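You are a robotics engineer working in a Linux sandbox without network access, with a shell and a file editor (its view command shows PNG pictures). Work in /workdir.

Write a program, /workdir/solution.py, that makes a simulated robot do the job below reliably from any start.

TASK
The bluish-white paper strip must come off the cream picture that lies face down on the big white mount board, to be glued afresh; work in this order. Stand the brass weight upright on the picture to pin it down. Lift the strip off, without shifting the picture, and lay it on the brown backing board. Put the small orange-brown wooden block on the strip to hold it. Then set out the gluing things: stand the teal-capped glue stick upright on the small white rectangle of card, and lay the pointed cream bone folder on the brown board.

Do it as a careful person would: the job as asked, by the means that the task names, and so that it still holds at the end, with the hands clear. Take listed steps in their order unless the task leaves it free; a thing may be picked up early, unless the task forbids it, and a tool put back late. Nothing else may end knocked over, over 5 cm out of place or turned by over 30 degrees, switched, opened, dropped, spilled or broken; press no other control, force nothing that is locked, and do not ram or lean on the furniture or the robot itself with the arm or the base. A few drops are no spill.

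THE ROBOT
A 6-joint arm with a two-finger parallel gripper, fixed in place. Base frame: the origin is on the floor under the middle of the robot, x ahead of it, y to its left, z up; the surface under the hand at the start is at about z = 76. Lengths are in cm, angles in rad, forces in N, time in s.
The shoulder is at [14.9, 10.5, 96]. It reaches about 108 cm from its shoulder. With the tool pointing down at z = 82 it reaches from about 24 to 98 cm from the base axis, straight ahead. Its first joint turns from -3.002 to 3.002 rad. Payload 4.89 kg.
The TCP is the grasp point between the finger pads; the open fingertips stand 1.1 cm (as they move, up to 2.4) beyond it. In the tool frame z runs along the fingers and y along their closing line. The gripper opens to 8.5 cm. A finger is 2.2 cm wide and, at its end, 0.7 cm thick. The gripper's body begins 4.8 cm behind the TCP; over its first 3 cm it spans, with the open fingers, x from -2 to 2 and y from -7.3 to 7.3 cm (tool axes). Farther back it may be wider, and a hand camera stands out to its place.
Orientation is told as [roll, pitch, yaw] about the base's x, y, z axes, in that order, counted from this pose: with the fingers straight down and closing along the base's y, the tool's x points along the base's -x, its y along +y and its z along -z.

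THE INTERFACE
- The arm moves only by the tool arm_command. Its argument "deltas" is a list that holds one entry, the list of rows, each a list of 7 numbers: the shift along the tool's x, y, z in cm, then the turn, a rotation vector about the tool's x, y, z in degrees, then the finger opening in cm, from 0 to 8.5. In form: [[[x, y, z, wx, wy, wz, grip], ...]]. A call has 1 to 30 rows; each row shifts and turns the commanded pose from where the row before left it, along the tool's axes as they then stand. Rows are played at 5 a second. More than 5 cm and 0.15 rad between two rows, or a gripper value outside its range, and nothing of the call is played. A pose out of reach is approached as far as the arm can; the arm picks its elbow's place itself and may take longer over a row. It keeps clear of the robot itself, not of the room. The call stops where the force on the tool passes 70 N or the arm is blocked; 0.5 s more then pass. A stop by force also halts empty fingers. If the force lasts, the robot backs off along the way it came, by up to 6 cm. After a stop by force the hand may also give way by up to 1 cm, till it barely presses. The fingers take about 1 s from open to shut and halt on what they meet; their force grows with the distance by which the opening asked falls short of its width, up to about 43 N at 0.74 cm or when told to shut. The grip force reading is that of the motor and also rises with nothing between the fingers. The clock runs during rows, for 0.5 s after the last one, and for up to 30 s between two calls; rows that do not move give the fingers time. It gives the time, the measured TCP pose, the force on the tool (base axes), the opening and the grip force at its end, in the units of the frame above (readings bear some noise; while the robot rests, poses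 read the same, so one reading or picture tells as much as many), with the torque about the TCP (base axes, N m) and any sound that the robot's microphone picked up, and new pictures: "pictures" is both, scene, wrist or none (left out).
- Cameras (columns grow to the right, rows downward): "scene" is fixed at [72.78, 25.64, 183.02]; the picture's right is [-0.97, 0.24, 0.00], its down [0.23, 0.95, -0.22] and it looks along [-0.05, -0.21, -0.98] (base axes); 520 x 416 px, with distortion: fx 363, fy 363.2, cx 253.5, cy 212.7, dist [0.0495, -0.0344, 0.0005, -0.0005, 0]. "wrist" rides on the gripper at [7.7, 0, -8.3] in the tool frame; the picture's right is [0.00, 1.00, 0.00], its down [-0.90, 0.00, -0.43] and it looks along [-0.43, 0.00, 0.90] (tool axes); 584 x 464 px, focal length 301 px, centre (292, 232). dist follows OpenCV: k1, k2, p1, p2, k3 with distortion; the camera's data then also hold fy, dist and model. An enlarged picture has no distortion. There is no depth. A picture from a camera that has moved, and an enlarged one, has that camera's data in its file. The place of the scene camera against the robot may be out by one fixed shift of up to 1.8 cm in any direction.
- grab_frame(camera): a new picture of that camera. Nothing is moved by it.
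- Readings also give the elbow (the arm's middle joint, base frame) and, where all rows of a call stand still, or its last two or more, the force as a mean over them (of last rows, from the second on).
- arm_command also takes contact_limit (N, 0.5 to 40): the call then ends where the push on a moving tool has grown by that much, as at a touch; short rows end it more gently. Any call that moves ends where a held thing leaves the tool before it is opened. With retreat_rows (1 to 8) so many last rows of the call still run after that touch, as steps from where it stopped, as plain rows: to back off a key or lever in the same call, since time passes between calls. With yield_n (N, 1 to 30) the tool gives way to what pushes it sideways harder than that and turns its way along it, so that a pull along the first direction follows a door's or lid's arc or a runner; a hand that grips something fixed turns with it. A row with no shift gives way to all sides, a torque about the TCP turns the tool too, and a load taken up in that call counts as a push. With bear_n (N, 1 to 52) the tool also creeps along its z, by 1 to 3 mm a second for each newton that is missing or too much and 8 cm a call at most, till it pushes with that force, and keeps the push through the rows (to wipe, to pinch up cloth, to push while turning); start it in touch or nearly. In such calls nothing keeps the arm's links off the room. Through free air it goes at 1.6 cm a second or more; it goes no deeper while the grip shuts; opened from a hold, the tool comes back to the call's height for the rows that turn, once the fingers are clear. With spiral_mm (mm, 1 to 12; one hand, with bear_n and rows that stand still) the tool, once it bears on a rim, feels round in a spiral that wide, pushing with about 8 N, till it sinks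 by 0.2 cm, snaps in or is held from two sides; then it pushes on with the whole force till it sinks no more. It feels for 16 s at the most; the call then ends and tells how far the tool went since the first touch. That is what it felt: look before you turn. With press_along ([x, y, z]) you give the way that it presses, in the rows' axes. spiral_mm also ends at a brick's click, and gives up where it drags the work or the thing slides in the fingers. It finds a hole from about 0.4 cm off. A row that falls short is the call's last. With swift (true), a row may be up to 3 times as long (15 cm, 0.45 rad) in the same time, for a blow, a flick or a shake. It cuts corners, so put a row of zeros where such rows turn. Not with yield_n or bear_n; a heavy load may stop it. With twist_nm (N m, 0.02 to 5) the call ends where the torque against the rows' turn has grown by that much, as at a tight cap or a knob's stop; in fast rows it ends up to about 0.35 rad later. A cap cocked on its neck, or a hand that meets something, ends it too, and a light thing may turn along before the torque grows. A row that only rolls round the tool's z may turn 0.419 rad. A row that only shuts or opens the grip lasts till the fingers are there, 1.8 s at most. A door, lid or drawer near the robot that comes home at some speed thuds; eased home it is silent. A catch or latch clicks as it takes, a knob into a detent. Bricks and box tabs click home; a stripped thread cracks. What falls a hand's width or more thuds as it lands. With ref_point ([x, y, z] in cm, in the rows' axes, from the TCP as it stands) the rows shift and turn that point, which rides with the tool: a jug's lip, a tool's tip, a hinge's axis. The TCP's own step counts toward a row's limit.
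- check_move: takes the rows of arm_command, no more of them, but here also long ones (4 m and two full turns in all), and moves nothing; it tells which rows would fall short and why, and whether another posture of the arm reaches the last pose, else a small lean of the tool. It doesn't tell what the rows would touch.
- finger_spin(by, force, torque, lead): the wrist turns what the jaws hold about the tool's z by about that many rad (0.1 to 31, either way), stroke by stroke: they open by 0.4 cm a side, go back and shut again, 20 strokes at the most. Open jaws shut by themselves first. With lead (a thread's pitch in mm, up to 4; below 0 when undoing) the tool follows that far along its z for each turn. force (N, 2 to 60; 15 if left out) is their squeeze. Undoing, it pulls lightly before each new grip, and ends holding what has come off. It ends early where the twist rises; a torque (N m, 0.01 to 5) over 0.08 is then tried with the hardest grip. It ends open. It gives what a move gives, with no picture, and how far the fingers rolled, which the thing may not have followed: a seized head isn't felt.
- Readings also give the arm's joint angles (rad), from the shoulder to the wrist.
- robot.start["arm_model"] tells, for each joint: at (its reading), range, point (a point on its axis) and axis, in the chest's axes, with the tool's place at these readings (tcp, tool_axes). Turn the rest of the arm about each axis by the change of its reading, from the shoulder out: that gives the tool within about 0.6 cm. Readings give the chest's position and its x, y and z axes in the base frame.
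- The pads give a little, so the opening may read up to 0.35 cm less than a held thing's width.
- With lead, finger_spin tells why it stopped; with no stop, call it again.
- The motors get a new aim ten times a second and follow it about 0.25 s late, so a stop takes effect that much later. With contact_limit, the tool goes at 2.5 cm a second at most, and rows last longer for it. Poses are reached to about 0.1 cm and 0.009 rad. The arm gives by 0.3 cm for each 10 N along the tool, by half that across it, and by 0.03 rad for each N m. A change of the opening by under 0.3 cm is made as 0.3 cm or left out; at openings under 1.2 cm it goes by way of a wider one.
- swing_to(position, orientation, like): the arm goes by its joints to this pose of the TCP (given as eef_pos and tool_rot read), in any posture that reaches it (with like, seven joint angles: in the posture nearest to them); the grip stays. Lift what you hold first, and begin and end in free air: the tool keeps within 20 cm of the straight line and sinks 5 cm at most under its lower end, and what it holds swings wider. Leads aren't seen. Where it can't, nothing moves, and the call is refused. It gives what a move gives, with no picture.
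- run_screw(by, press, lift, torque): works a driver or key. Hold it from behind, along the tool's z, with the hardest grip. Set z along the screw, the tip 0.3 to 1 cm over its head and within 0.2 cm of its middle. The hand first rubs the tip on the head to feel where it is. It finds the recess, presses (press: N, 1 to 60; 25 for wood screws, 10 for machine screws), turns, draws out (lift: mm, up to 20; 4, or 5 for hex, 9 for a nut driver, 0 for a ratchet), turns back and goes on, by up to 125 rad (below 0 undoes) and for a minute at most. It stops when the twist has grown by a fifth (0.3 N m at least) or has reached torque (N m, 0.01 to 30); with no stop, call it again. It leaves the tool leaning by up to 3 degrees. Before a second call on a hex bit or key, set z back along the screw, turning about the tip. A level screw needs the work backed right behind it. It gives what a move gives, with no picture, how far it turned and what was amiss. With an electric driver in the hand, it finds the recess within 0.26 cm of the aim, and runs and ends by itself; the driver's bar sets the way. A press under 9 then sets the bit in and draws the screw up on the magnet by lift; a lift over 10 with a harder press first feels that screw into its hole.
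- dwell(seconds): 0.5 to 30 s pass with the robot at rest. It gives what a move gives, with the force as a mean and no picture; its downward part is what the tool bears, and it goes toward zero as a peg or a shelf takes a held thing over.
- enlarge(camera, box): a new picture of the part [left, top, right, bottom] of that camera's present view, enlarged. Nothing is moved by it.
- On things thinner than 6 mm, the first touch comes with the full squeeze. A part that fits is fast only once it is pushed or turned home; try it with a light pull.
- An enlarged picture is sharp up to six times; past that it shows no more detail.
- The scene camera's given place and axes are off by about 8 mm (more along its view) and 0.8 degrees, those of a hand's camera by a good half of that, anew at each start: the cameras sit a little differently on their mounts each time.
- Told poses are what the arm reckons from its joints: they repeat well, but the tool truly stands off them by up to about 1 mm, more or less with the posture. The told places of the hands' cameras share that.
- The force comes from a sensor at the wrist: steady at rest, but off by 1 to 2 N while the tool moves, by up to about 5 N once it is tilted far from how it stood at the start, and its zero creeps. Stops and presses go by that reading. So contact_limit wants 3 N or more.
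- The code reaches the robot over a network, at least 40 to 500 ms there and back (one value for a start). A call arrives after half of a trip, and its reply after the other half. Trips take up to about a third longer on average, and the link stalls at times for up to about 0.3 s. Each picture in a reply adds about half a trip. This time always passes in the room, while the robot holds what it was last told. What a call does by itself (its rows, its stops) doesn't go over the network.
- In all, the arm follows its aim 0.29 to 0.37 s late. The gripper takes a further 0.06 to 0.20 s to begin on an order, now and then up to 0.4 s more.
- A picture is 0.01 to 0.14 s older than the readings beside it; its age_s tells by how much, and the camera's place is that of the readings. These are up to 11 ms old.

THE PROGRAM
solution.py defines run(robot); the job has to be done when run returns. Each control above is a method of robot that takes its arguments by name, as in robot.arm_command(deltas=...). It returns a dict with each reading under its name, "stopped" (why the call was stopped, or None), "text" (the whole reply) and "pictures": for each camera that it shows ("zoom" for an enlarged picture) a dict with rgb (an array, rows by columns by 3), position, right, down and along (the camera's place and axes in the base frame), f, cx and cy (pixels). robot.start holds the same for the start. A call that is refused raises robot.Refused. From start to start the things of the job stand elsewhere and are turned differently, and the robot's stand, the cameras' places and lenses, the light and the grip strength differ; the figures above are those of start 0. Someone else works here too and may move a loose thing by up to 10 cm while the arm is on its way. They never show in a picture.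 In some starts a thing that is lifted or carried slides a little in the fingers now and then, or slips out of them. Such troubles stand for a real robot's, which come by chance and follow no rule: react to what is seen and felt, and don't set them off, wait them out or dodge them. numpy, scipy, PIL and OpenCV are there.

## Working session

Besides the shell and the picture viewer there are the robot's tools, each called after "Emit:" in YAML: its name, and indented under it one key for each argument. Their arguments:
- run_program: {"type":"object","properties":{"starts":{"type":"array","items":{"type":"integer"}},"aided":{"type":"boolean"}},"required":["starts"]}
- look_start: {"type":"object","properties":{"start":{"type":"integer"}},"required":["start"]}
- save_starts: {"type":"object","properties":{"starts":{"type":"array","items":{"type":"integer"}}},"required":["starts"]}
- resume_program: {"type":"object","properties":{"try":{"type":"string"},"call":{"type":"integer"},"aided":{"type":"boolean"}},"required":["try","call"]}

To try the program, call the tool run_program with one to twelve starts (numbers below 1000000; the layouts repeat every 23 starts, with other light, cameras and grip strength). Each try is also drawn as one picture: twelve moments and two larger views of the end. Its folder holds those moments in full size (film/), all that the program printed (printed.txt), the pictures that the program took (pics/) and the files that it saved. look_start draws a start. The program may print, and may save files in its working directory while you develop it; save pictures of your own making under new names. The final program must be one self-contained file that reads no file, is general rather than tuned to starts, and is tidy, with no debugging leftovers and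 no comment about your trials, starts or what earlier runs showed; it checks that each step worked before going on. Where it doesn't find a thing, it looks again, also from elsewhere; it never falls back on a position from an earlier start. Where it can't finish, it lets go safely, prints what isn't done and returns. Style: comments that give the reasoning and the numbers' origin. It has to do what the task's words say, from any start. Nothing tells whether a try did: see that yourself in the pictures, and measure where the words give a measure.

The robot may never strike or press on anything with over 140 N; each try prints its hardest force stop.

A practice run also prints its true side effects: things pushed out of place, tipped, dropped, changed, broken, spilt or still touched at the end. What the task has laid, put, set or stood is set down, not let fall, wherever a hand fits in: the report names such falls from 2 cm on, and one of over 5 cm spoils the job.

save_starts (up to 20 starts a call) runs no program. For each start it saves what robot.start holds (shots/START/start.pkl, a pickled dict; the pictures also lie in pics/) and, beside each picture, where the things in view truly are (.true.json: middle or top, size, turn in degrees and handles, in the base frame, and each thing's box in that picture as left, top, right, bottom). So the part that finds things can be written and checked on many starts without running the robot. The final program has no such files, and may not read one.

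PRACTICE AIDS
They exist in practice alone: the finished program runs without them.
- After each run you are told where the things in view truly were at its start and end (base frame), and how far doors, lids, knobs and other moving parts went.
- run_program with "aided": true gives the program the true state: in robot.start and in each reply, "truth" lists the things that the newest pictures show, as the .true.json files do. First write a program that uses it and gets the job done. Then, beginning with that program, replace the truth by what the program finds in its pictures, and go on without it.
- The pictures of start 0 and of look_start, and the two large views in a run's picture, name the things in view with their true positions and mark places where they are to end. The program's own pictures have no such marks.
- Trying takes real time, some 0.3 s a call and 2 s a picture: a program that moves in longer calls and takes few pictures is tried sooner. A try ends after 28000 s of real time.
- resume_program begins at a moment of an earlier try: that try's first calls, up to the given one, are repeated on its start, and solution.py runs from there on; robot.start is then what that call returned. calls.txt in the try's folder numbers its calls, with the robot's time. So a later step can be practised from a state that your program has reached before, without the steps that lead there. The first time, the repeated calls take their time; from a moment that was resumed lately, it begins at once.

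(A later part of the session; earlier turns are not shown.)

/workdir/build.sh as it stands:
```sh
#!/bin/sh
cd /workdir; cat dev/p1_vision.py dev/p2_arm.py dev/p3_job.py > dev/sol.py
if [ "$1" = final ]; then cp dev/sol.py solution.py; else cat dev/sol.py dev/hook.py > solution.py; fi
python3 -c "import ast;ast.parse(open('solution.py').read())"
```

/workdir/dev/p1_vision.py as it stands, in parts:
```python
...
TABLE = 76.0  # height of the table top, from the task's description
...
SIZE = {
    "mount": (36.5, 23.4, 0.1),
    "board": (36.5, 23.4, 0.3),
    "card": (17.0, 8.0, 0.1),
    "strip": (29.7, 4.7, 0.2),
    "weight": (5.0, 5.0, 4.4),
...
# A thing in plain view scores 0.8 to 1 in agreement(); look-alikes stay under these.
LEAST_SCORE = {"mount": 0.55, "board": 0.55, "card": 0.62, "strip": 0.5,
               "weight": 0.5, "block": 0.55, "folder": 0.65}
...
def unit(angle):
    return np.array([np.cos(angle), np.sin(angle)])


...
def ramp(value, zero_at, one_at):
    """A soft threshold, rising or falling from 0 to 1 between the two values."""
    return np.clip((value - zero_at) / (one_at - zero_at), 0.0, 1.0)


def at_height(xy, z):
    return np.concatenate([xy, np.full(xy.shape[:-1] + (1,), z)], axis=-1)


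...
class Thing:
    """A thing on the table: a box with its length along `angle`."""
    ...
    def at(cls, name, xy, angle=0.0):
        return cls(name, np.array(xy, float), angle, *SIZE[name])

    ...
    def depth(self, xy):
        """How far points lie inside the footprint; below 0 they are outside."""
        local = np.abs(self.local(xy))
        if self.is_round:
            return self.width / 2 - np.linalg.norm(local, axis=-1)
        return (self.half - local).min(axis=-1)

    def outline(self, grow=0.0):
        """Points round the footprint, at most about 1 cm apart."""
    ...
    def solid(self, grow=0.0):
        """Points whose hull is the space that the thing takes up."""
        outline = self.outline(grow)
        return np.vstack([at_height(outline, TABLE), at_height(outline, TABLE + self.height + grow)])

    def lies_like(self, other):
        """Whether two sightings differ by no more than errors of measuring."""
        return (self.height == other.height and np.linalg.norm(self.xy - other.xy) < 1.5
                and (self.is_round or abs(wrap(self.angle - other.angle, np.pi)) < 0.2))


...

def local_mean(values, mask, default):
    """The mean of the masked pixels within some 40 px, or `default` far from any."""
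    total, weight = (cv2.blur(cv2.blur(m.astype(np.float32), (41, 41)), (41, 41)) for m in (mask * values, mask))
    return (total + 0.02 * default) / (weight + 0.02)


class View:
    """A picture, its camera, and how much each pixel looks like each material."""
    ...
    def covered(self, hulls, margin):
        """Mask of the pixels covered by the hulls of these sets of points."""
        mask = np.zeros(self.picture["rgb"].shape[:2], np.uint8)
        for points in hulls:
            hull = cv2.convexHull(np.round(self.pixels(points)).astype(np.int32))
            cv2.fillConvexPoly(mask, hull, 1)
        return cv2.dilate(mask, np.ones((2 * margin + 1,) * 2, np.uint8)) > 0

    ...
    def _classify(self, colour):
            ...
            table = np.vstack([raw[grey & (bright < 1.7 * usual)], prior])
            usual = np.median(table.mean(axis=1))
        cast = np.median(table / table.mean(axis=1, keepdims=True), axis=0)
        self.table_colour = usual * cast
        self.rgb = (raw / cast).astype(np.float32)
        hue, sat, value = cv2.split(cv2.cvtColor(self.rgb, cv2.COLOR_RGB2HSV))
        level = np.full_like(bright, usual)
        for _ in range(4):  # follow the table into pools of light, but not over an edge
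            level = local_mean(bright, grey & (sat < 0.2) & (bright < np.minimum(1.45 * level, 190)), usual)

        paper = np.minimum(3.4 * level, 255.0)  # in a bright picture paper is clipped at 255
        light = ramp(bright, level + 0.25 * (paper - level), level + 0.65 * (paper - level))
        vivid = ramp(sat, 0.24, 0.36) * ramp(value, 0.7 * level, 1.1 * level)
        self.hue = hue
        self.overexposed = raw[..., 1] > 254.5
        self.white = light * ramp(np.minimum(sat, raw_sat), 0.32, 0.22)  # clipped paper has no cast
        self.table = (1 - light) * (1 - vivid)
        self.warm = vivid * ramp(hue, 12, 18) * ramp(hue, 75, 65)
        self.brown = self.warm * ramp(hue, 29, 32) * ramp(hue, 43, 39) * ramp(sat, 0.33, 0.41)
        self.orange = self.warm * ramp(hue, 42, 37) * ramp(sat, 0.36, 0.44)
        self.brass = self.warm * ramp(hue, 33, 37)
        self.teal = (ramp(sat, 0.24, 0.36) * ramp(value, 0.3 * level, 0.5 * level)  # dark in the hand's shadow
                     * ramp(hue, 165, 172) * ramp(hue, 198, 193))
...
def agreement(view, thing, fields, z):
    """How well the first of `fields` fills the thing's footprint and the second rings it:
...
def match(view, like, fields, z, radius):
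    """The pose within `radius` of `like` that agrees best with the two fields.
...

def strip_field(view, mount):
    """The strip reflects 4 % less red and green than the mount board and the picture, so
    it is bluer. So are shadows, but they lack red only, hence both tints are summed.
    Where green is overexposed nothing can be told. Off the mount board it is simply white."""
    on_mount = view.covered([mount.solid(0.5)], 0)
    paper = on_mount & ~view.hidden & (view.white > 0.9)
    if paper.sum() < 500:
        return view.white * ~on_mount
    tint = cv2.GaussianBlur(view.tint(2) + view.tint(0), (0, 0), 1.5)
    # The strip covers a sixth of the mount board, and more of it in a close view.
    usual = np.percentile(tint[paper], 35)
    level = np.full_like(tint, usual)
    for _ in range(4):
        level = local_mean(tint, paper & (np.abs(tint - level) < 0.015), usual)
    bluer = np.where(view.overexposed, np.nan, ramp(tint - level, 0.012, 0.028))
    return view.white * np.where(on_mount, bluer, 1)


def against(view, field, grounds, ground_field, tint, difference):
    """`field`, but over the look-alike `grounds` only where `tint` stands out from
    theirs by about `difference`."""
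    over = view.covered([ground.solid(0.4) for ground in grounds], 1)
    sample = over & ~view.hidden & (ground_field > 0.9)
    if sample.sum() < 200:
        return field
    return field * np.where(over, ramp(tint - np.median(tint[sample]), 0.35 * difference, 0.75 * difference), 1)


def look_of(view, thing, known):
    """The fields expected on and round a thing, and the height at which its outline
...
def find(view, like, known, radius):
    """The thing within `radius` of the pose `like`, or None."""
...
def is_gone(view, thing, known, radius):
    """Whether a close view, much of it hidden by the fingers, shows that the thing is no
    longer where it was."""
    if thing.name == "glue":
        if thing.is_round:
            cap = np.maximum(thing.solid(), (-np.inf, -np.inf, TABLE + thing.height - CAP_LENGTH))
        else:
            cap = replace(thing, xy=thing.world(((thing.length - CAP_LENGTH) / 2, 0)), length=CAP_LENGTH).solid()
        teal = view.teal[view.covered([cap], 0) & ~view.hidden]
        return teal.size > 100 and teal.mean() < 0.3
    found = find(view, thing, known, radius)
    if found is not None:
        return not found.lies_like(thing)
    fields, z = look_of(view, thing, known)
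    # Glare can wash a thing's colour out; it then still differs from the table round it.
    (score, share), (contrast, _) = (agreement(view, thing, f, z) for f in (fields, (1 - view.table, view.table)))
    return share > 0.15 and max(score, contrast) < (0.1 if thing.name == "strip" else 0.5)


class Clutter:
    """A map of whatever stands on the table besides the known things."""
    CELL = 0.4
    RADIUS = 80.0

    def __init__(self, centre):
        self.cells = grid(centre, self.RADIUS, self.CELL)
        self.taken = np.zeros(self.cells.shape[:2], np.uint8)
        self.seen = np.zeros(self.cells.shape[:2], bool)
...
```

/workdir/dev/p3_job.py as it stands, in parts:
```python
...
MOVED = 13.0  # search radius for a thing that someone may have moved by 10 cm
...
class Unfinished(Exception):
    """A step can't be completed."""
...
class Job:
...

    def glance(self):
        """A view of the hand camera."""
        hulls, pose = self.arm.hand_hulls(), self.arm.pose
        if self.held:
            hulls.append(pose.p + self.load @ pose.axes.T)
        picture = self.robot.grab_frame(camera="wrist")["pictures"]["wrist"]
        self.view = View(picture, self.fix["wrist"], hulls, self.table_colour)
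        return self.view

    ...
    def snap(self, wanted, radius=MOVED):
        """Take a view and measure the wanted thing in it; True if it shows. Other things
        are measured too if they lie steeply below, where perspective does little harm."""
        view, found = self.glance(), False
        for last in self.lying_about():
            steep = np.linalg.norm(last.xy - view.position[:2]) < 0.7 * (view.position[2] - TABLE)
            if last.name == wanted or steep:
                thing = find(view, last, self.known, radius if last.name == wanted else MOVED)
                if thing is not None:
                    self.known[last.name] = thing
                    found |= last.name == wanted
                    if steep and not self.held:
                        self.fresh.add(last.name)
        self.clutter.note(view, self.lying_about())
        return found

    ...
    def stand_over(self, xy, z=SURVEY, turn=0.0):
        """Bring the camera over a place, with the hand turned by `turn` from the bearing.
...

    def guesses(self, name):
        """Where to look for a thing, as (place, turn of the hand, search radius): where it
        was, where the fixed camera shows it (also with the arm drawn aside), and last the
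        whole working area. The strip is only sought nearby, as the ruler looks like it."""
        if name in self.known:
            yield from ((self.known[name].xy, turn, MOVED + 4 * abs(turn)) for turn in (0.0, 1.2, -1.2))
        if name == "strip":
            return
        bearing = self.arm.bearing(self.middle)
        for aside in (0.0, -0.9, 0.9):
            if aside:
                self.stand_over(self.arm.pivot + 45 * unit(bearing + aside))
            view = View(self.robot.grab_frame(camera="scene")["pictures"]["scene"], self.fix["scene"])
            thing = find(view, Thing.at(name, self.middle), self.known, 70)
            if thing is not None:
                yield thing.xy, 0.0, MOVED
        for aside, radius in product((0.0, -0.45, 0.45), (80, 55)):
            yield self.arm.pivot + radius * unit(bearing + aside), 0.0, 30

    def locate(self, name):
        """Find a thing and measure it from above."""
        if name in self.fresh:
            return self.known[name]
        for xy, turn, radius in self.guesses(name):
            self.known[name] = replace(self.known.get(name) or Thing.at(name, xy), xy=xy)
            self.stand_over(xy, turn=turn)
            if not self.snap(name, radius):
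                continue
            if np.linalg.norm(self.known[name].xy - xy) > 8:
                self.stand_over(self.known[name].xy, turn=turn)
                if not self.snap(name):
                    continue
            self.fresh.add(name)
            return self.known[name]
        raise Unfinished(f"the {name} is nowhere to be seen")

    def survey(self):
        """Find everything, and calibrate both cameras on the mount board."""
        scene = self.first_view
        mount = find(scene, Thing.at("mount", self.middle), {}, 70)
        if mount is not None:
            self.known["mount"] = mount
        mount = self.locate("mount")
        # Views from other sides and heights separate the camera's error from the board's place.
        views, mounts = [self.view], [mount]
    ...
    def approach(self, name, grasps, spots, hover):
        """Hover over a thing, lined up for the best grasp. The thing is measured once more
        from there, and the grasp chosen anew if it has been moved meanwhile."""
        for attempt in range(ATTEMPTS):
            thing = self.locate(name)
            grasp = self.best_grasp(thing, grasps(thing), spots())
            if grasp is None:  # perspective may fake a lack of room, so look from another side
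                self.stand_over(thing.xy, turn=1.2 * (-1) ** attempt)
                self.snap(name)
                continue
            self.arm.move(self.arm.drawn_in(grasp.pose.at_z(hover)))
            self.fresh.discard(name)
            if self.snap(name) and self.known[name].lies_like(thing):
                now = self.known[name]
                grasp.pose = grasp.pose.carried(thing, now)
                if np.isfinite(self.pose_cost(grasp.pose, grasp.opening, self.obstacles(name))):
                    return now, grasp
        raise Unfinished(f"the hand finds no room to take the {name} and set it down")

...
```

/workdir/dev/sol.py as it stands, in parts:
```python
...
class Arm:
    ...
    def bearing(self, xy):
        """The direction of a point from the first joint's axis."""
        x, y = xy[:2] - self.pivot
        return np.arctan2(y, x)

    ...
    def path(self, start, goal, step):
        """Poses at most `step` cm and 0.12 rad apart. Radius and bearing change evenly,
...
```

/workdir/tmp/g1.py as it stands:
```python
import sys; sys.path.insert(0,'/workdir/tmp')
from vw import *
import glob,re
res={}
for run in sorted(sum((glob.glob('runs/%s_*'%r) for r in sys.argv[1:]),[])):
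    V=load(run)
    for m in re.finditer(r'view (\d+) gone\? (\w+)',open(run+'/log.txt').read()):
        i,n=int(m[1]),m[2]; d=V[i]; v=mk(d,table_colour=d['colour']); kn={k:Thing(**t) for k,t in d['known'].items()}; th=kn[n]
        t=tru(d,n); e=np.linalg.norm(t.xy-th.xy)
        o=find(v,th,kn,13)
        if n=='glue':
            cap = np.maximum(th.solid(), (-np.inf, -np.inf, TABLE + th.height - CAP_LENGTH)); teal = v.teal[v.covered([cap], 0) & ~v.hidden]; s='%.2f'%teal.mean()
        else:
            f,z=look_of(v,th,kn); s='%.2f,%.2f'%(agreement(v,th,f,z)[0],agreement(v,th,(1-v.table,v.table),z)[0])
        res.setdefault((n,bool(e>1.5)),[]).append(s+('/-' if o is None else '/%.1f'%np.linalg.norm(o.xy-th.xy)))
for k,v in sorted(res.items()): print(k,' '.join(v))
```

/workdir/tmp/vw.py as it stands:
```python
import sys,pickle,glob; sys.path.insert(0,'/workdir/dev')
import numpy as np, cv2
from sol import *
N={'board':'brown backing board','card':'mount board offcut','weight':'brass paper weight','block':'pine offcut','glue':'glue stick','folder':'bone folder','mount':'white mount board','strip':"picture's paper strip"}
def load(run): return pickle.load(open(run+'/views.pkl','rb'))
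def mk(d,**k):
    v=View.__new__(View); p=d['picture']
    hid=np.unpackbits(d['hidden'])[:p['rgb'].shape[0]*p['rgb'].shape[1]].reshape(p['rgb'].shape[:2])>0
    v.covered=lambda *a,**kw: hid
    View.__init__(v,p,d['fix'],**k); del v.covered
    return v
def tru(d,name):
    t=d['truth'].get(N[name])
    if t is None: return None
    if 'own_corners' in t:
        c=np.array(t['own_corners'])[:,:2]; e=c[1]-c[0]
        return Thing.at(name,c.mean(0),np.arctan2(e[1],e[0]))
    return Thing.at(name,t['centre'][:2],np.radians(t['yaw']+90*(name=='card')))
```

View /workdir/tmp/b.png

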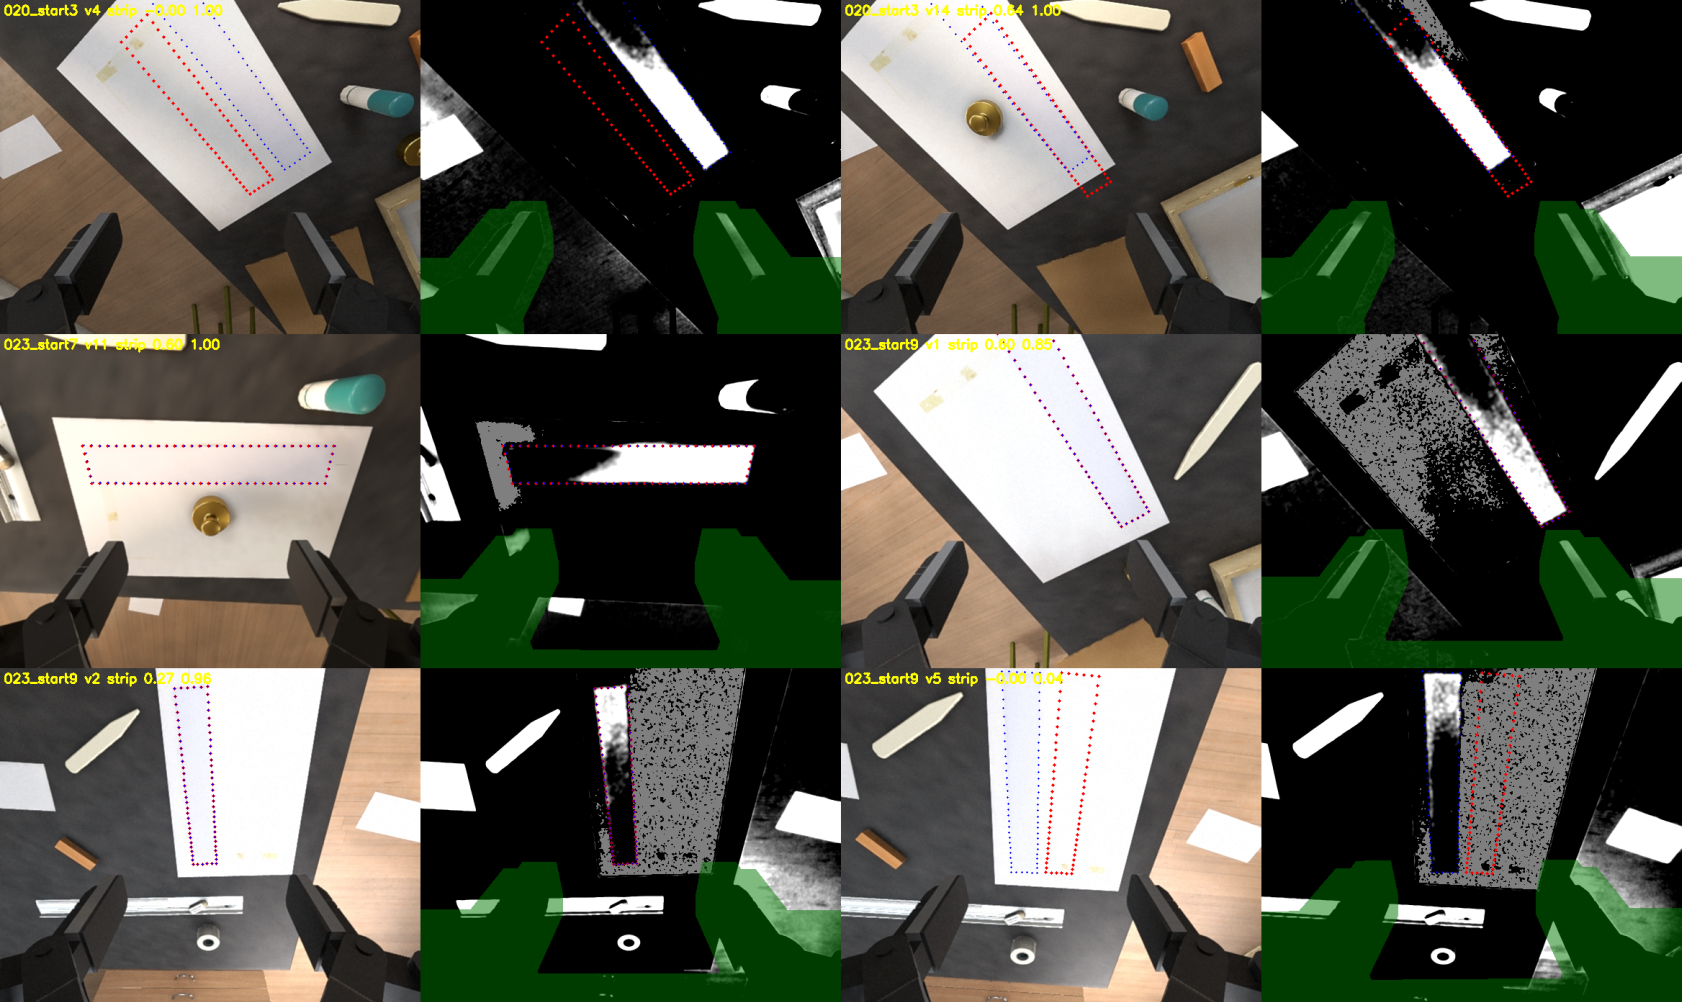

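```bash
cd /workdir && python3 - <<'EOF'
s=open('dev/p1_vision.py').read()
a=s.index('def strip_field'); b=s.index('def against')
s=s[:a]+'''def strip_field(view, mount):
    """The strip reflects 4 % less red and green than the picture, so it is bluer than its
    surroundings; less so in a bright picture, and not at all where green is overexposed.
    Shadows are bluer too, but lack red only, hence both tints are summed.
    The mount board's rim is left out, and off that board the strip is simply white."""
    off_mount = ~view.covered([mount.solid(0.5)], 0)
    inner = view.covered([at_height(mount.outline(-1.5), TABLE)], 0)
    paper = inner & ~view.hidden & (view.white > 0.9)
    if paper.sum() < 500:
        return view.white * off_mount
    tint = cv2.GaussianBlur(view.tint(2) + view.tint(0), (0, 0), 1.5)
    usual = np.median(tint[paper])
    level = local_mean(tint, paper & (np.abs(tint - usual) < 0.1), usual)
    bluer = np.where(view.overexposed, np.nan, ramp(tint - level, -0.002, 0.006))
    return view.white * np.where(inner, bluer, off_mount)


'''+s[b:]
s=s.replace("self.overexposed = raw[..., 1] > 254.5","self.overexposed = cv2.blur(raw[..., 1], (5, 5)) > 254")
open('dev/p1_vision.py','w').write(s)
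EOF
./build.sh; python3 tmp/s3.py wrist 023 020 | sort -u; python3 tmp/s3.py scene; python3 tmp/show.py tmp/b.png 020_start3:4:strip 020_start7:13:strip 023_start7:11:strip 023_start9:1:strip 023_start66:1:strip 023_start9:5:strip
cat > tmp/s4.py <<'EOF'
import sys; sys.path.insert(0,'/workdir/tmp')
from vw import *
import glob
for run in sorted(sum((glob.glob('runs/%s_*'%r) for r in sys.argv[1:]),[])):
    V=load(run); out=[]
    for i,d in enumerate(V):
        m=tru(d,'mount'); s=tru(d,'strip')
        if m is None or s is None or m.depth(s.xy)>0 or d['held']: continue
        if np.linalg.norm(np.array(d['picture']['position'][:2])-m.xy)>20 or d['picture']['position'][2]<97: continue
        v=mk(d,table_colour=d.get('colour')); like=Thing.at('strip',m.xy,m.angle)
        f,z=look_of(v,like,{'mount':m}); t=match(v,like,f,z,13)
        out.append('%d:(%.2f,%.1f)'%(i,*agreement(v,t,f,z)))
    print(run[5:],*out)
EOF
python3 tmp/s4.py 020 023
```

```text
020_start1 0:0.6(0.7,1.0) 1:0.6(0.7,0.8) 2:0.4(0.9,1.0) 3:0.1(0.9,1.0) 9:0.1(0.9,1.0) 11:0.1(0.9,1.0)
020_start3 0:0.5(0.8,1.0) 1:0.3(0.7,0.8) 2:0.5(0.7,1.0) 3:0.1(0.9,1.0) 4:0.1(0.9,0.9) 5:0.0(0.9,0.8) 11:0.2(0.9,1.0) 13:0.1(0.9,1.0) 14:0.1(0.8,0.8) 15:0.2(0.9,1.0)
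020_start5 0:0.2(0.9,1.0) 1:0.3(0.9,0.8) 2:0.3(0.9,1.0) 3:0.1(0.9,1.0) 9:0.1(0.9,1.0) 11:0.0(0.8,0.7)
020_start6 0:0.5(0.8,1.0) 1:0.4(0.8,0.9) 2:0.5(0.9,1.0) 3:0.1(0.9,1.0) 4:0.3(0.8,0.4) 5:-(0.6,0.1) 7:0.1(0.9,1.0) 8:-(0.8,0.3) 13:0.1(0.9,1.0) 15:0.0(0.9,1.0)
020_start7 0:0.4(0.8,1.0) 1:0.3(0.8,0.8) 2:0.3(0.9,1.0) 3:0.1(0.9,1.0) 9:0.1(0.8,0.9) 11:0.0(0.9,1.0) 12:0.1(0.8,1.0) 15:0.0(0.8,0.7)
020_start8 0:0.5(0.7,1.0) 1:0.4(0.9,1.0) 2:0.9(0.8,0.9) 3:0.2(0.9,1.0) 9:0.2(0.9,1.0) 11:0.2(0.9,1.0)
023_start3 0:0.5(0.8,1.0) 1:0.3(0.7,0.8) 2:0.5(0.7,1.0) 3:0.1(0.9,1.0) 9:0.1(0.9,1.0) 11:0.1(0.9,1.0)
023_start39 0:0.8(0.7,1.0) 1:0.7(0.6,0.9) 2:0.9(0.8,1.0) 3:0.1(0.9,1.0) 8:0.1(0.9,1.0) 13:0.1(0.9,1.0) 14:0.1(0.9,1.0)
023_start48 0:1.3(0.7,1.0) 1:1.0(0.5,0.8) 2:1.4(0.5,1.0) 3:0.2(0.9,1.0) 7:0.2(0.9,1.0) 14:0.1(0.9,1.0)
023_start61 0:0.5(0.7,1.0) 1:0.5(0.9,1.0) 2:0.5(0.9,0.9) 3:0.1(0.9,1.0) 4:-(1.0,0.0) 5:-(-1.0,0.0) 7:0.1(0.9,1.0) 8:-(1.0,0.0) 9:-(0.9,0.1) 10:-(1.0,0.0) 14:0.1(0.9,1.0)
023_start66 0:0.1(0.9,0.5) 1:-(0.8,0.4) 2:-(0.0,0.0) 3:-(0.8,0.4) 4:0.1(0.9,0.9) 5:-(0.7,0.0)
023_start67 0:0.3(0.8,1.0) 1:0.6(0.9,0.8) 2:0.6(0.9,1.0) 3:0.1(0.9,1.0) 9:0.1(0.8,1.0) 11:0.1(0.8,1.0)
023_start7 0:0.4(0.6,1.0) 1:0.3(0.8,0.8) 2:0.3(0.9,1.0) 3:0.1(0.9,1.0) 9:0.0(0.9,1.0) 11:0.1(0.9,1.0)
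023_start9 0:-(0.4,0.1) 1:0.4(0.8,0.8) 2:0.5(0.7,1.0) 3:0.1(0.8,1.0) 4:-(-1.0,0.0) 5:0.5(0.7,0.9)
0:0.1(0.8,1.0) 1:0.2(0.9,1.0) 2:0.3(0.9,1.0) 3:0.9(0.8,0.5) 4:0.1(0.9,1.0) 5:0.1(0.8,1.0) 6:0.1(0.9,1.0) 7:1.0(0.4,1.0) 8:-(-1.0,0.0) 9:0.3(0.8,1.0) 10:0.4(0.8,1.0) 11:0.3(0.9,1.0) 12:0.3(0.9,1.0) 13:-(-1.0,0.0) 14:0.4(0.9,0.9) 15:0.3(0.9,1.0) 16:0.2(0.9,1.0) 17:0.3(0.9,1.0) 18:0.3(0.9,1.0) 19:0.1(0.9,1.0) 20:0.2(0.9,1.0) 21:0.2(0.9,1.0) 22:0.1(0.9,1.0) 23:0.2(0.8,1.0) 24:-(-1.0,0.0) 25:0.3(0.9,1.0) 26:0.3(0.9,1.0) 27:0.2(0.8,1.0) 28:-(-1.0,0.0) 29:0.1(0.9,1.0) 30:-(-1.0,0.0) 31:0.0(0.9,1.0) 32:0.3(0.8,1.0) 33:0.2(0.9,1.0) 34:0.2(0.9,1.0) 35:0.2(0.9,1.0) 36:-(0.4,0.0) 37:0.2(0.9,1.0) 38:0.4(0.7,1.0) 39:0.1(0.9,1.0) 40:1.3(0.9,0.9) 41:0.2(0.9,1.0) 42:0.2(0.9,1.0) 43:0.5(0.9,1.0) 44:0.2(0.9,1.0) 45:0.2(0.9,1.0) 46:0.3(0.8,1.0) 47:0.2(0.9,1.0) 48:-(-1.0,0.0) 49:0.1(0.9,1.0) 50:0.1(0.9,1.0) 51:0.4(0.8,1.0) 52:0.1(0.9,1.0) 53:0.1(0.9,1.0) 54:-(1.0,0.0) 55:0.2(0.9,1.0) 56:0.2(0.9,1.0) 57:0.2(0.9,1.0) 58:-(-1.0,0.0) 59:0.2(0.9,1.0) 60:0.4(0.8,1.0) 61:0.2(0.9,1.0) 62:0.3(0.9,1.0) 63:0.2(0.9,1.0) 64:0.2(0.8,1.0) 65:3.1(0.4,0.8) 66:0.5(0.9,0.6) 67:0.3(0.9,1.0) 68:0.3(0.8,1.0) 69:0.3(0.9,1.0) 70:0.3(0.8,1.0) 71:0.4(0.8,1.0) 72:-(-1.0,0.0) 73:-(-1.0,0.0) 74:0.3(0.8,1.0) 75:0.4(0.9,1.0) 76:0.3(0.9,1.0) 77:1.2(0.8,0.8) 78:0.3(0.9,1.0) 79:0.2(0.9,1.0)
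020_start1 43:(0.33,1.0)
020_start3
020_start5
020_start6 37:(0.36,0.5) 38:(0.21,0.1) 43:(0.38,1.0)
020_start7
020_start8 15:(0.28,1.0) 16:(0.27,0.6) 22:(0.29,0.6) 23:(-0.12,0.0) 33:(0.34,1.0)
023_start3 35:(0.27,1.0)
023_start39 26:(0.26,0.8) 47:(0.37,1.0)
023_start48 35:(0.15,0.0) 45:(0.38,1.0)
023_start61 20:(-1.00,0.0) 21:(0.29,0.6) 34:(0.32,0.7) 39:(0.34,1.0)
023_start66
023_start67 34:(0.31,1.0)
023_start7 31:(-0.08,0.0) 36:(0.36,1.0)
023_start9
```

View /workdir/tmp/b.png

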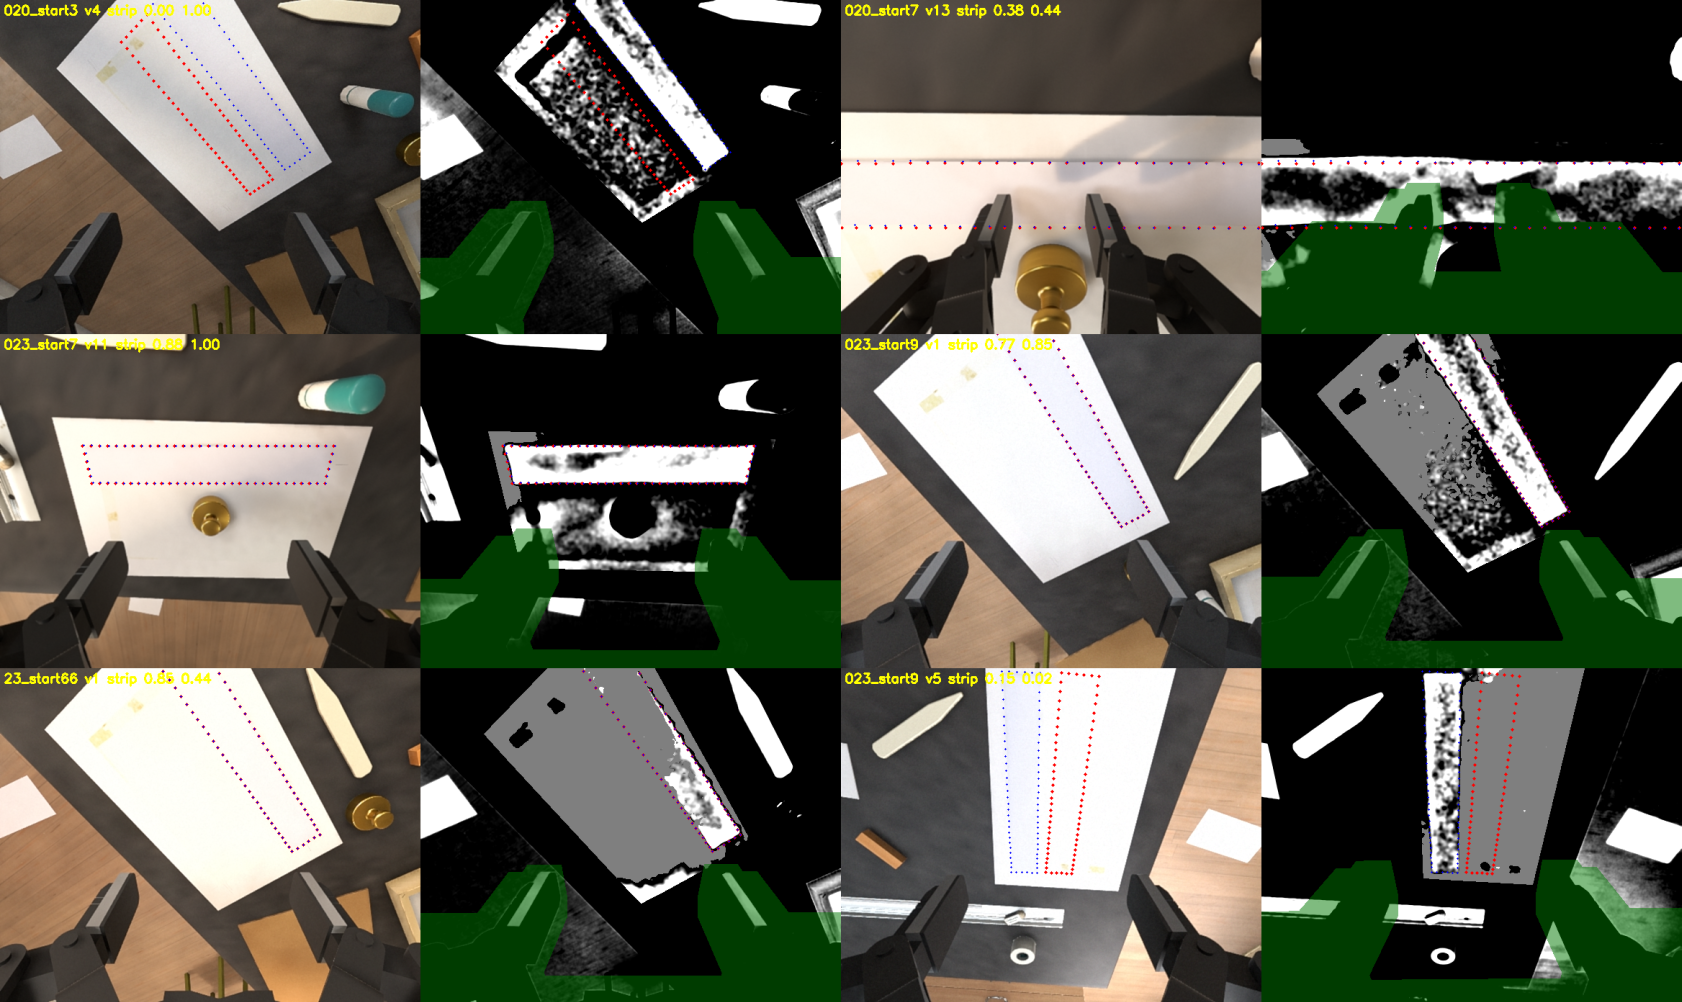

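```bash
cd /workdir && python3 - <<'EOF'
s=open('dev/p1_vision.py').read()
s=s.replace('''def local_mean(values, mask, default):
    """The mean of the masked pixels within some 40 px, or `default` far from any."""
    total, weight = (cv2.blur(cv2.blur(m.astype(np.float32), (41, 41)), (41, 41)) for m in (mask * values, mask))
''','''def local_mean(values, mask, default, reach):
    """The mean of the masked pixels within `reach` px, or `default` far from any."""
    box = (2 * int(reach / 2) + 1,) * 2
    total, weight = (cv2.blur(cv2.blur(m.astype(np.float32), box), box) for m in (mask * values, mask))
''')
s=s.replace("(bright < np.minimum(1.45 * level, 190)), usual)","(bright < np.minimum(1.45 * level, 190)), usual, 40)")
s=s.replace('''    level = local_mean(tint, paper & (np.abs(tint - usual) < 0.1), usual)
''','''    reach = 1.2 * SIZE["strip"][1] * view.matrix[0, 0] / (view.position[2] - TABLE)
    level = local_mean(tint, paper & (np.abs(tint - usual) < 0.1), usual, reach)
''')
s=s.replace('"strip": 0.5,','"strip": 0.55,')
open('dev/p1_vision.py','w').write(s)

s=open('dev/p3_job.py').read()
s=s.replace('''    def glance(self):
        """A view of the hand camera."""
''','''    def glance(self, frames=1):
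        """A view of the hand camera; of several frames, the darkest."""
''')
s=s.replace('''        picture = self.robot.grab_frame(camera="wrist")["pictures"]["wrist"]
''','''        picture = min((self.robot.grab_frame(camera="wrist")["pictures"]["wrist"] for _ in range(frames)),
                      key=lambda frame: frame["rgb"].mean())
''')
s=s.replace('''        view, found = self.glance(), False
''','''        view, found = self.glance(), False
        if wanted == "strip" and view.overexposed.mean() > 0.1:  # the exposure flickers by some 5 %
            view = self.glance(frames=8)
''')
a=s.index('    def guesses(self'); b=s.index('    def survey(self')
s=s[:a]+'''    def from_afar(self, like, radius):
        """Sightings of a thing by the fixed camera, also with the arm drawn aside."""
        for aside in (0.0, -0.9, 0.9):
            if aside:
                self.stand_over(self.arm.pivot + 45 * unit(self.arm.bearing(self.middle) + aside))
            view = View(self.robot.grab_frame(camera="scene")["pictures"]["scene"], self.fix["scene"])
            thing = find(view, like, self.known, radius)
            if thing is not None:
                yield thing

    def guesses(self, name):
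        """Where to look for a thing, as (place, turn of the hand, search radius): where it
        was, where the fixed camera shows it, and last the whole working area. The strip
        is only sought nearby, as the ruler looks like it."""
        if name in self.known:
            yield from ((self.known[name].xy, turn, MOVED + 4 * abs(turn)) for turn in (0.0, 1.2, -1.2))
        if name == "strip":
            return
        yield from ((thing.xy, 0.0, MOVED) for thing in self.from_afar(Thing.at(name, self.middle), 70))
        for aside, radius in product((0.0, -0.45, 0.45), (80, 55)):
            yield self.arm.pivot + radius * unit(self.arm.bearing(self.middle) + aside), 0.0, 30

    def locate(self, name):
        """Find a thing and measure it from above."""
        if name in self.fresh:
            return self.known[name]
        for xy, turn, radius in self.guesses(name):
            self.known[name] = replace(self.known.get(name) or Thing.at(name, xy), xy=xy)
            self.stand_over(xy, turn=turn)
            if not self.snap(name, radius):
                continue
            if np.linalg.norm(self.known[name].xy - xy) > 8:
                self.stand_over(self.known[name].xy, turn=turn)
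                if not self.snap(name):
                    continue
            self.fresh.add(name)
            return self.known[name]
        if name == "strip":  # if it is washed out in the hand camera, the fixed one has to do
            for self.known[name] in self.from_afar(self.known[name], MOVED):
                return self.known[name]
        raise Unfinished(f"the {name} is nowhere to be seen")

'''+s[b:]
s=s.replace('''            if self.snap(name) and self.known[name].lies_like(thing):
                now = self.known[name]
''','''            self.snap(name)
            now = self.known[name]
            if now.lies_like(thing):
''')
open('dev/p3_job.py','w').write(s)
EOF
./build.sh; python3 tmp/s3.py wrist 023 020 | sort -u | cut -c1-150;  python3 tmp/s4.py 020 023 | tr '\n' ' '; python3 tmp/g1.py 020 023
```

```text
020_start1 0:0.6(0.7,1.0) 1:0.6(0.7,0.8) 2:0.4(0.9,1.0) 3:0.1(1.0,1.0) 9:0.1(0.9,1.0) 11:0.1(1.0,1.0)
020_start3 0:0.5(0.9,1.0) 1:0.4(0.8,0.8) 2:0.5(0.7,1.0) 3:0.1(0.9,1.0) 4:0.1(0.9,0.9) 5:0.0(0.9,0.8) 11:0.2(0.9,1.0) 13:0.1(0.9,1.0) 14:0.1(0.9,0.8) 1
020_start5 0:0.2(0.9,1.0) 1:0.3(0.9,0.8) 2:0.2(0.9,1.0) 3:0.1(0.9,1.0) 9:0.1(0.9,1.0) 11:0.0(0.9,0.7)
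020_start6 0:0.5(0.8,1.0) 1:0.4(0.8,0.9) 2:0.5(0.9,1.0) 3:0.1(0.9,1.0) 4:0.3(0.9,0.4) 5:-(0.8,0.1) 7:0.0(0.9,1.0) 8:-(0.8,0.3) 13:0.1(0.9,1.0) 15:0.0(
020_start7 0:0.4(0.8,1.0) 1:0.3(0.9,0.8) 2:0.3(0.9,1.0) 3:0.1(0.9,1.0) 9:0.0(0.8,0.9) 11:0.0(1.0,1.0) 12:0.1(0.9,1.0) 15:0.0(0.8,0.7)
020_start8 0:0.6(0.7,1.0) 1:0.5(0.9,1.0) 2:0.9(0.8,0.9) 3:0.2(0.9,1.0) 9:0.2(0.9,1.0) 11:0.2(0.9,1.0)
023_start3 0:0.5(0.9,1.0) 1:0.4(0.8,0.8) 2:0.5(0.7,1.0) 3:0.1(0.9,1.0) 9:0.1(1.0,1.0) 11:0.1(1.0,1.0)
023_start39 0:0.8(0.7,1.0) 1:0.8(0.6,0.9) 2:0.9(0.8,1.0) 3:0.1(0.9,1.0) 8:0.1(0.9,1.0) 13:0.1(0.9,1.0) 14:0.1(0.9,1.0)
023_start48 0:1.3(0.7,1.0) 1:1.0(0.5,0.8) 2:1.4(0.5,1.0) 3:0.2(0.9,1.0) 7:0.1(0.9,1.0) 14:0.1(0.9,1.0)
023_start61 0:0.5(0.7,1.0) 1:0.5(0.9,1.0) 2:0.5(0.9,0.9) 3:0.1(0.9,1.0) 4:-(1.0,0.0) 5:-(-1.0,0.0) 7:0.1(0.9,1.0) 8:-(1.0,0.0) 9:-(0.9,0.1) 10:-(1.0,0
023_start66 0:0.1(0.9,0.5) 1:-(0.9,0.4) 2:-(0.0,0.0) 3:-(0.8,0.4) 4:0.1(1.0,0.9) 5:-(0.7,0.0)
023_start67 0:0.3(0.8,1.0) 1:0.5(0.9,0.8) 2:0.5(0.9,1.0) 3:0.1(1.0,1.0) 9:0.1(0.9,1.0) 11:0.1(0.9,1.0)
023_start7 0:0.4(0.7,1.0) 1:0.3(0.9,0.8) 2:0.3(0.9,1.0) 3:0.1(0.9,1.0) 9:0.0(0.9,1.0) 11:0.1(0.9,1.0)
023_start9 0:-(0.4,0.1) 1:0.4(0.8,0.8) 2:0.4(0.7,1.0) 3:0.1(0.9,1.0) 4:-(-1.0,0.0) 5:0.4(0.8,0.9)
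020_start1 43:(0.35,1.0) 020_start3 020_start5 020_start6 37:(0.45,0.4) 38:(0.26,0.1) 43:(0.41,1.0) 020_start7 020_start8 15:(0.32,1.0) 16:(0.34,0.6) 22:(0.34,0.6) 23:(0.37,0.4) 33:(0.37,1.0) 023_start3 35:(0.28,1.0) 023_start39 26:(0.37,0.8) 47:(0.40,1.0) 023_start48 35:(0.37,0.6) 45:(0.41,1.0) 023_start61 20:(0.32,0.6) 21:(0.33,0.8) 34:(0.41,0.7) 39:(0.37,1.0) 023_start66 023_start67 34:(0.35,1.0) 023_start7 31:(0.36,0.5) 36:(0.40,1.0) 023_start9 ('block', False) 0.93,0.92/0.1 0.73,0.90/0.5 0.69,0.90/0.5 0.12,0.80/- 0.65,0.90/0.4 0.13,0.79/- 0.65,0.90/0.5 0.14,0.80/- 0.65,0.90/0.5 0.15,0.79/- 0.67,0.90/0.4 0.12,0.79/- 0.64,0.89/0.5 0.13,0.80/- 0.84,0.81/0.6 0.77,0.71/0.6 0.93,0.92/0.0 0.73,0.86/0.4 0.94,0.92/0.1 0.87,0.86/0.1 0.63,0.93/0.3 0.40,0.82/0.4 0.94,0.91/0.0 0.93,0.93/- 0.95,0.80/0.0 0.95,0.94/- 0.90,0.87/0.2 0.95,0.95/0.3 0.89,0.87/0.1 0.37,0.80/- 0.80,0.80/0.6 0.40,0.76/1.8
('folder', False) 0.87,0.77/0.1 0.90,0.78/0.1 0.92,0.29/0.1 0.96,0.36/0.1 0.85,0.85/0.1 0.94,0.94/0.0 0.86,0.87/0.1 0.93,0.93/0.1 0.87,0.87/0.1 0.94,0.94/0.1 0.82,0.82/0.1 0.93,0.93/0.1 0.93,0.93/0.1 0.97,0.97/0.1 0.96,-0.00/0.2 0.98,-0.00/0.1 0.94,0.94/0.1 0.96,0.96/0.1 0.93,0.93/0.1 0.96,0.96/0.1 0.88,0.88/0.1 0.85,0.86/0.1 0.92,0.92/0.1 0.97,0.97/0.1 0.88,0.88/0.1 0.94,0.94/0.1
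('folder', True) 0.40,0.40/7.8 0.45,0.45/7.9
('glue', False) 0.84/0.2 0.89/- 0.79/0.1 0.71/- 0.78/0.2 0.71/0.5 0.79/0.1 0.71/- 0.80/0.1 0.72/0.5 0.79/0.2 0.71/0.6 0.79/0.1 0.71/0.5 0.83/0.1 0.90/- 0.89/0.2 0.93/- 0.80/0.3 0.79/- 0.84/0.1 0.92/- 0.84/0.1 0.93/- 0.89/0.1 0.97/- 0.89/0.1 0.88/- 0.81/0.1 0.82/-
('strip', False) 0.95,0.01/0.1 0.93,0.02/0.0 0.91,0.02/0.1 0.72,0.04/- 0.83,0.03/0.1 0.58,0.07/4.4 0.61,0.05/- 0.71,0.06/- 0.66,0.07/- 0.99,0.00/0.0 0.82,0.03/0.2 0.95,0.00/0.1 0.91,-0.01/0.2 0.95,0.00/0.2 0.77,0.00/0.1 0.72,0.04/3.6
('strip', True) 0.71,0.05/6.0
('weight', False) 0.91,0.94/0.0 0.60,0.60/0.2 0.93,0.94/0.0 0.60,0.61/0.2 0.88,0.93/0.1 0.56,0.61/0.4 0.84,0.95/0.1 0.54,0.67/0.1 0.90,0.95/0.1 0.64,0.67/0.4 0.90,0.90/0.0 0.56,0.55/0.2 0.93,0.94/0.0 0.61,0.63/0.2 0.89,0.95/0.0 0.58,0.66/0.2 0.80,0.95/0.1 0.62,0.65/0.4 0.96,0.75/0.0 0.67,0.49/0.2 0.94,0.96/0.1 0.66,0.68/0.2 0.92,0.92/0.1 0.63,0.64/0.1 0.93,0.95/0.0 0.62,0.63/0.3 0.90,0.96/0.0 0.66,0.69/0.3
('weight', True) -0.00,-0.00/7.0 0.00,0.00/9.4 0.00,0.00/9.9
```

```bash
cd /workdir && python3 - <<'EOF'
s=open('dev/p1_vision.py').read()
a=s.index('    found = find(view, thing, known, radius)'); b=s.index('class Clutter')
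s=s[:a]+'''    fields, z = look_of(view, thing, known)
    score, share = agreement(view, thing, fields, z)
    elsewhere, _ = agreement(view, match(view, thing, fields, z, radius), fields, z)
    # Glare can wash a thing's colour out; it then still differs from the table round it.
    contrast, _ = agreement(view, thing, (1 - view.table, view.table), z)
    return share > 0.15 and max(score, contrast) < max(0.35, elsewhere - 0.25)


'''+s[b:]
open('dev/p1_vision.py','w').write(s)
s=open('dev/p3_job.py').read()
s=s.replace('''            for self.known[name] in self.from_afar(self.known[name], MOVED):
                return self.known[name]
''','''            for strip in self.from_afar(self.known[name], MOVED):
                self.known[name] = strip
                return strip
''')
s=s.replace('''            self.snap(name)
            now = self.known[name]
            if now.lies_like(thing):
''','''            seen, now = self.snap(name), self.known[name]
            # A thing that has been found again after a miss just doesn't show from here.
            if now.lies_like(thing) and (seen or attempt):
''')
open('dev/p3_job.py','w').write(s)
s=open('tmp/g1.py').read()
s=s.replace("append(s+('/-' if o is None else '/%.1f'%np.linalg.norm(o.xy-th.xy)))","append('G'+s if is_gone(v,th,kn,13) else '.')").replace("o=find(v,th,kn,13)","")
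open('tmp/g1.py','w').write(s)
EOF
./build.sh; python3 tmp/g1.py 020 023
```

```text
('block', False) . . . . . . . . . . . . . . . . . . . . . . . . . . . . . . . .
('folder', False) . . . . . . . . . . . . . . . . . . . . . . . . . .
('folder', True) G0.40,0.40 G0.45,0.45
('glue', False) . . . . . . . . . . . . . . . . . . . . . . . . . . . . . .
('strip', False) . . . . . . . . . . . . . . . .
('strip', True) .
('weight', False) . . . . . . . . . . . . . . . . . . . . . . . . . . . .
('weight', True) G-0.00,-0.00 G0.00,0.00 G0.00,0.00
```

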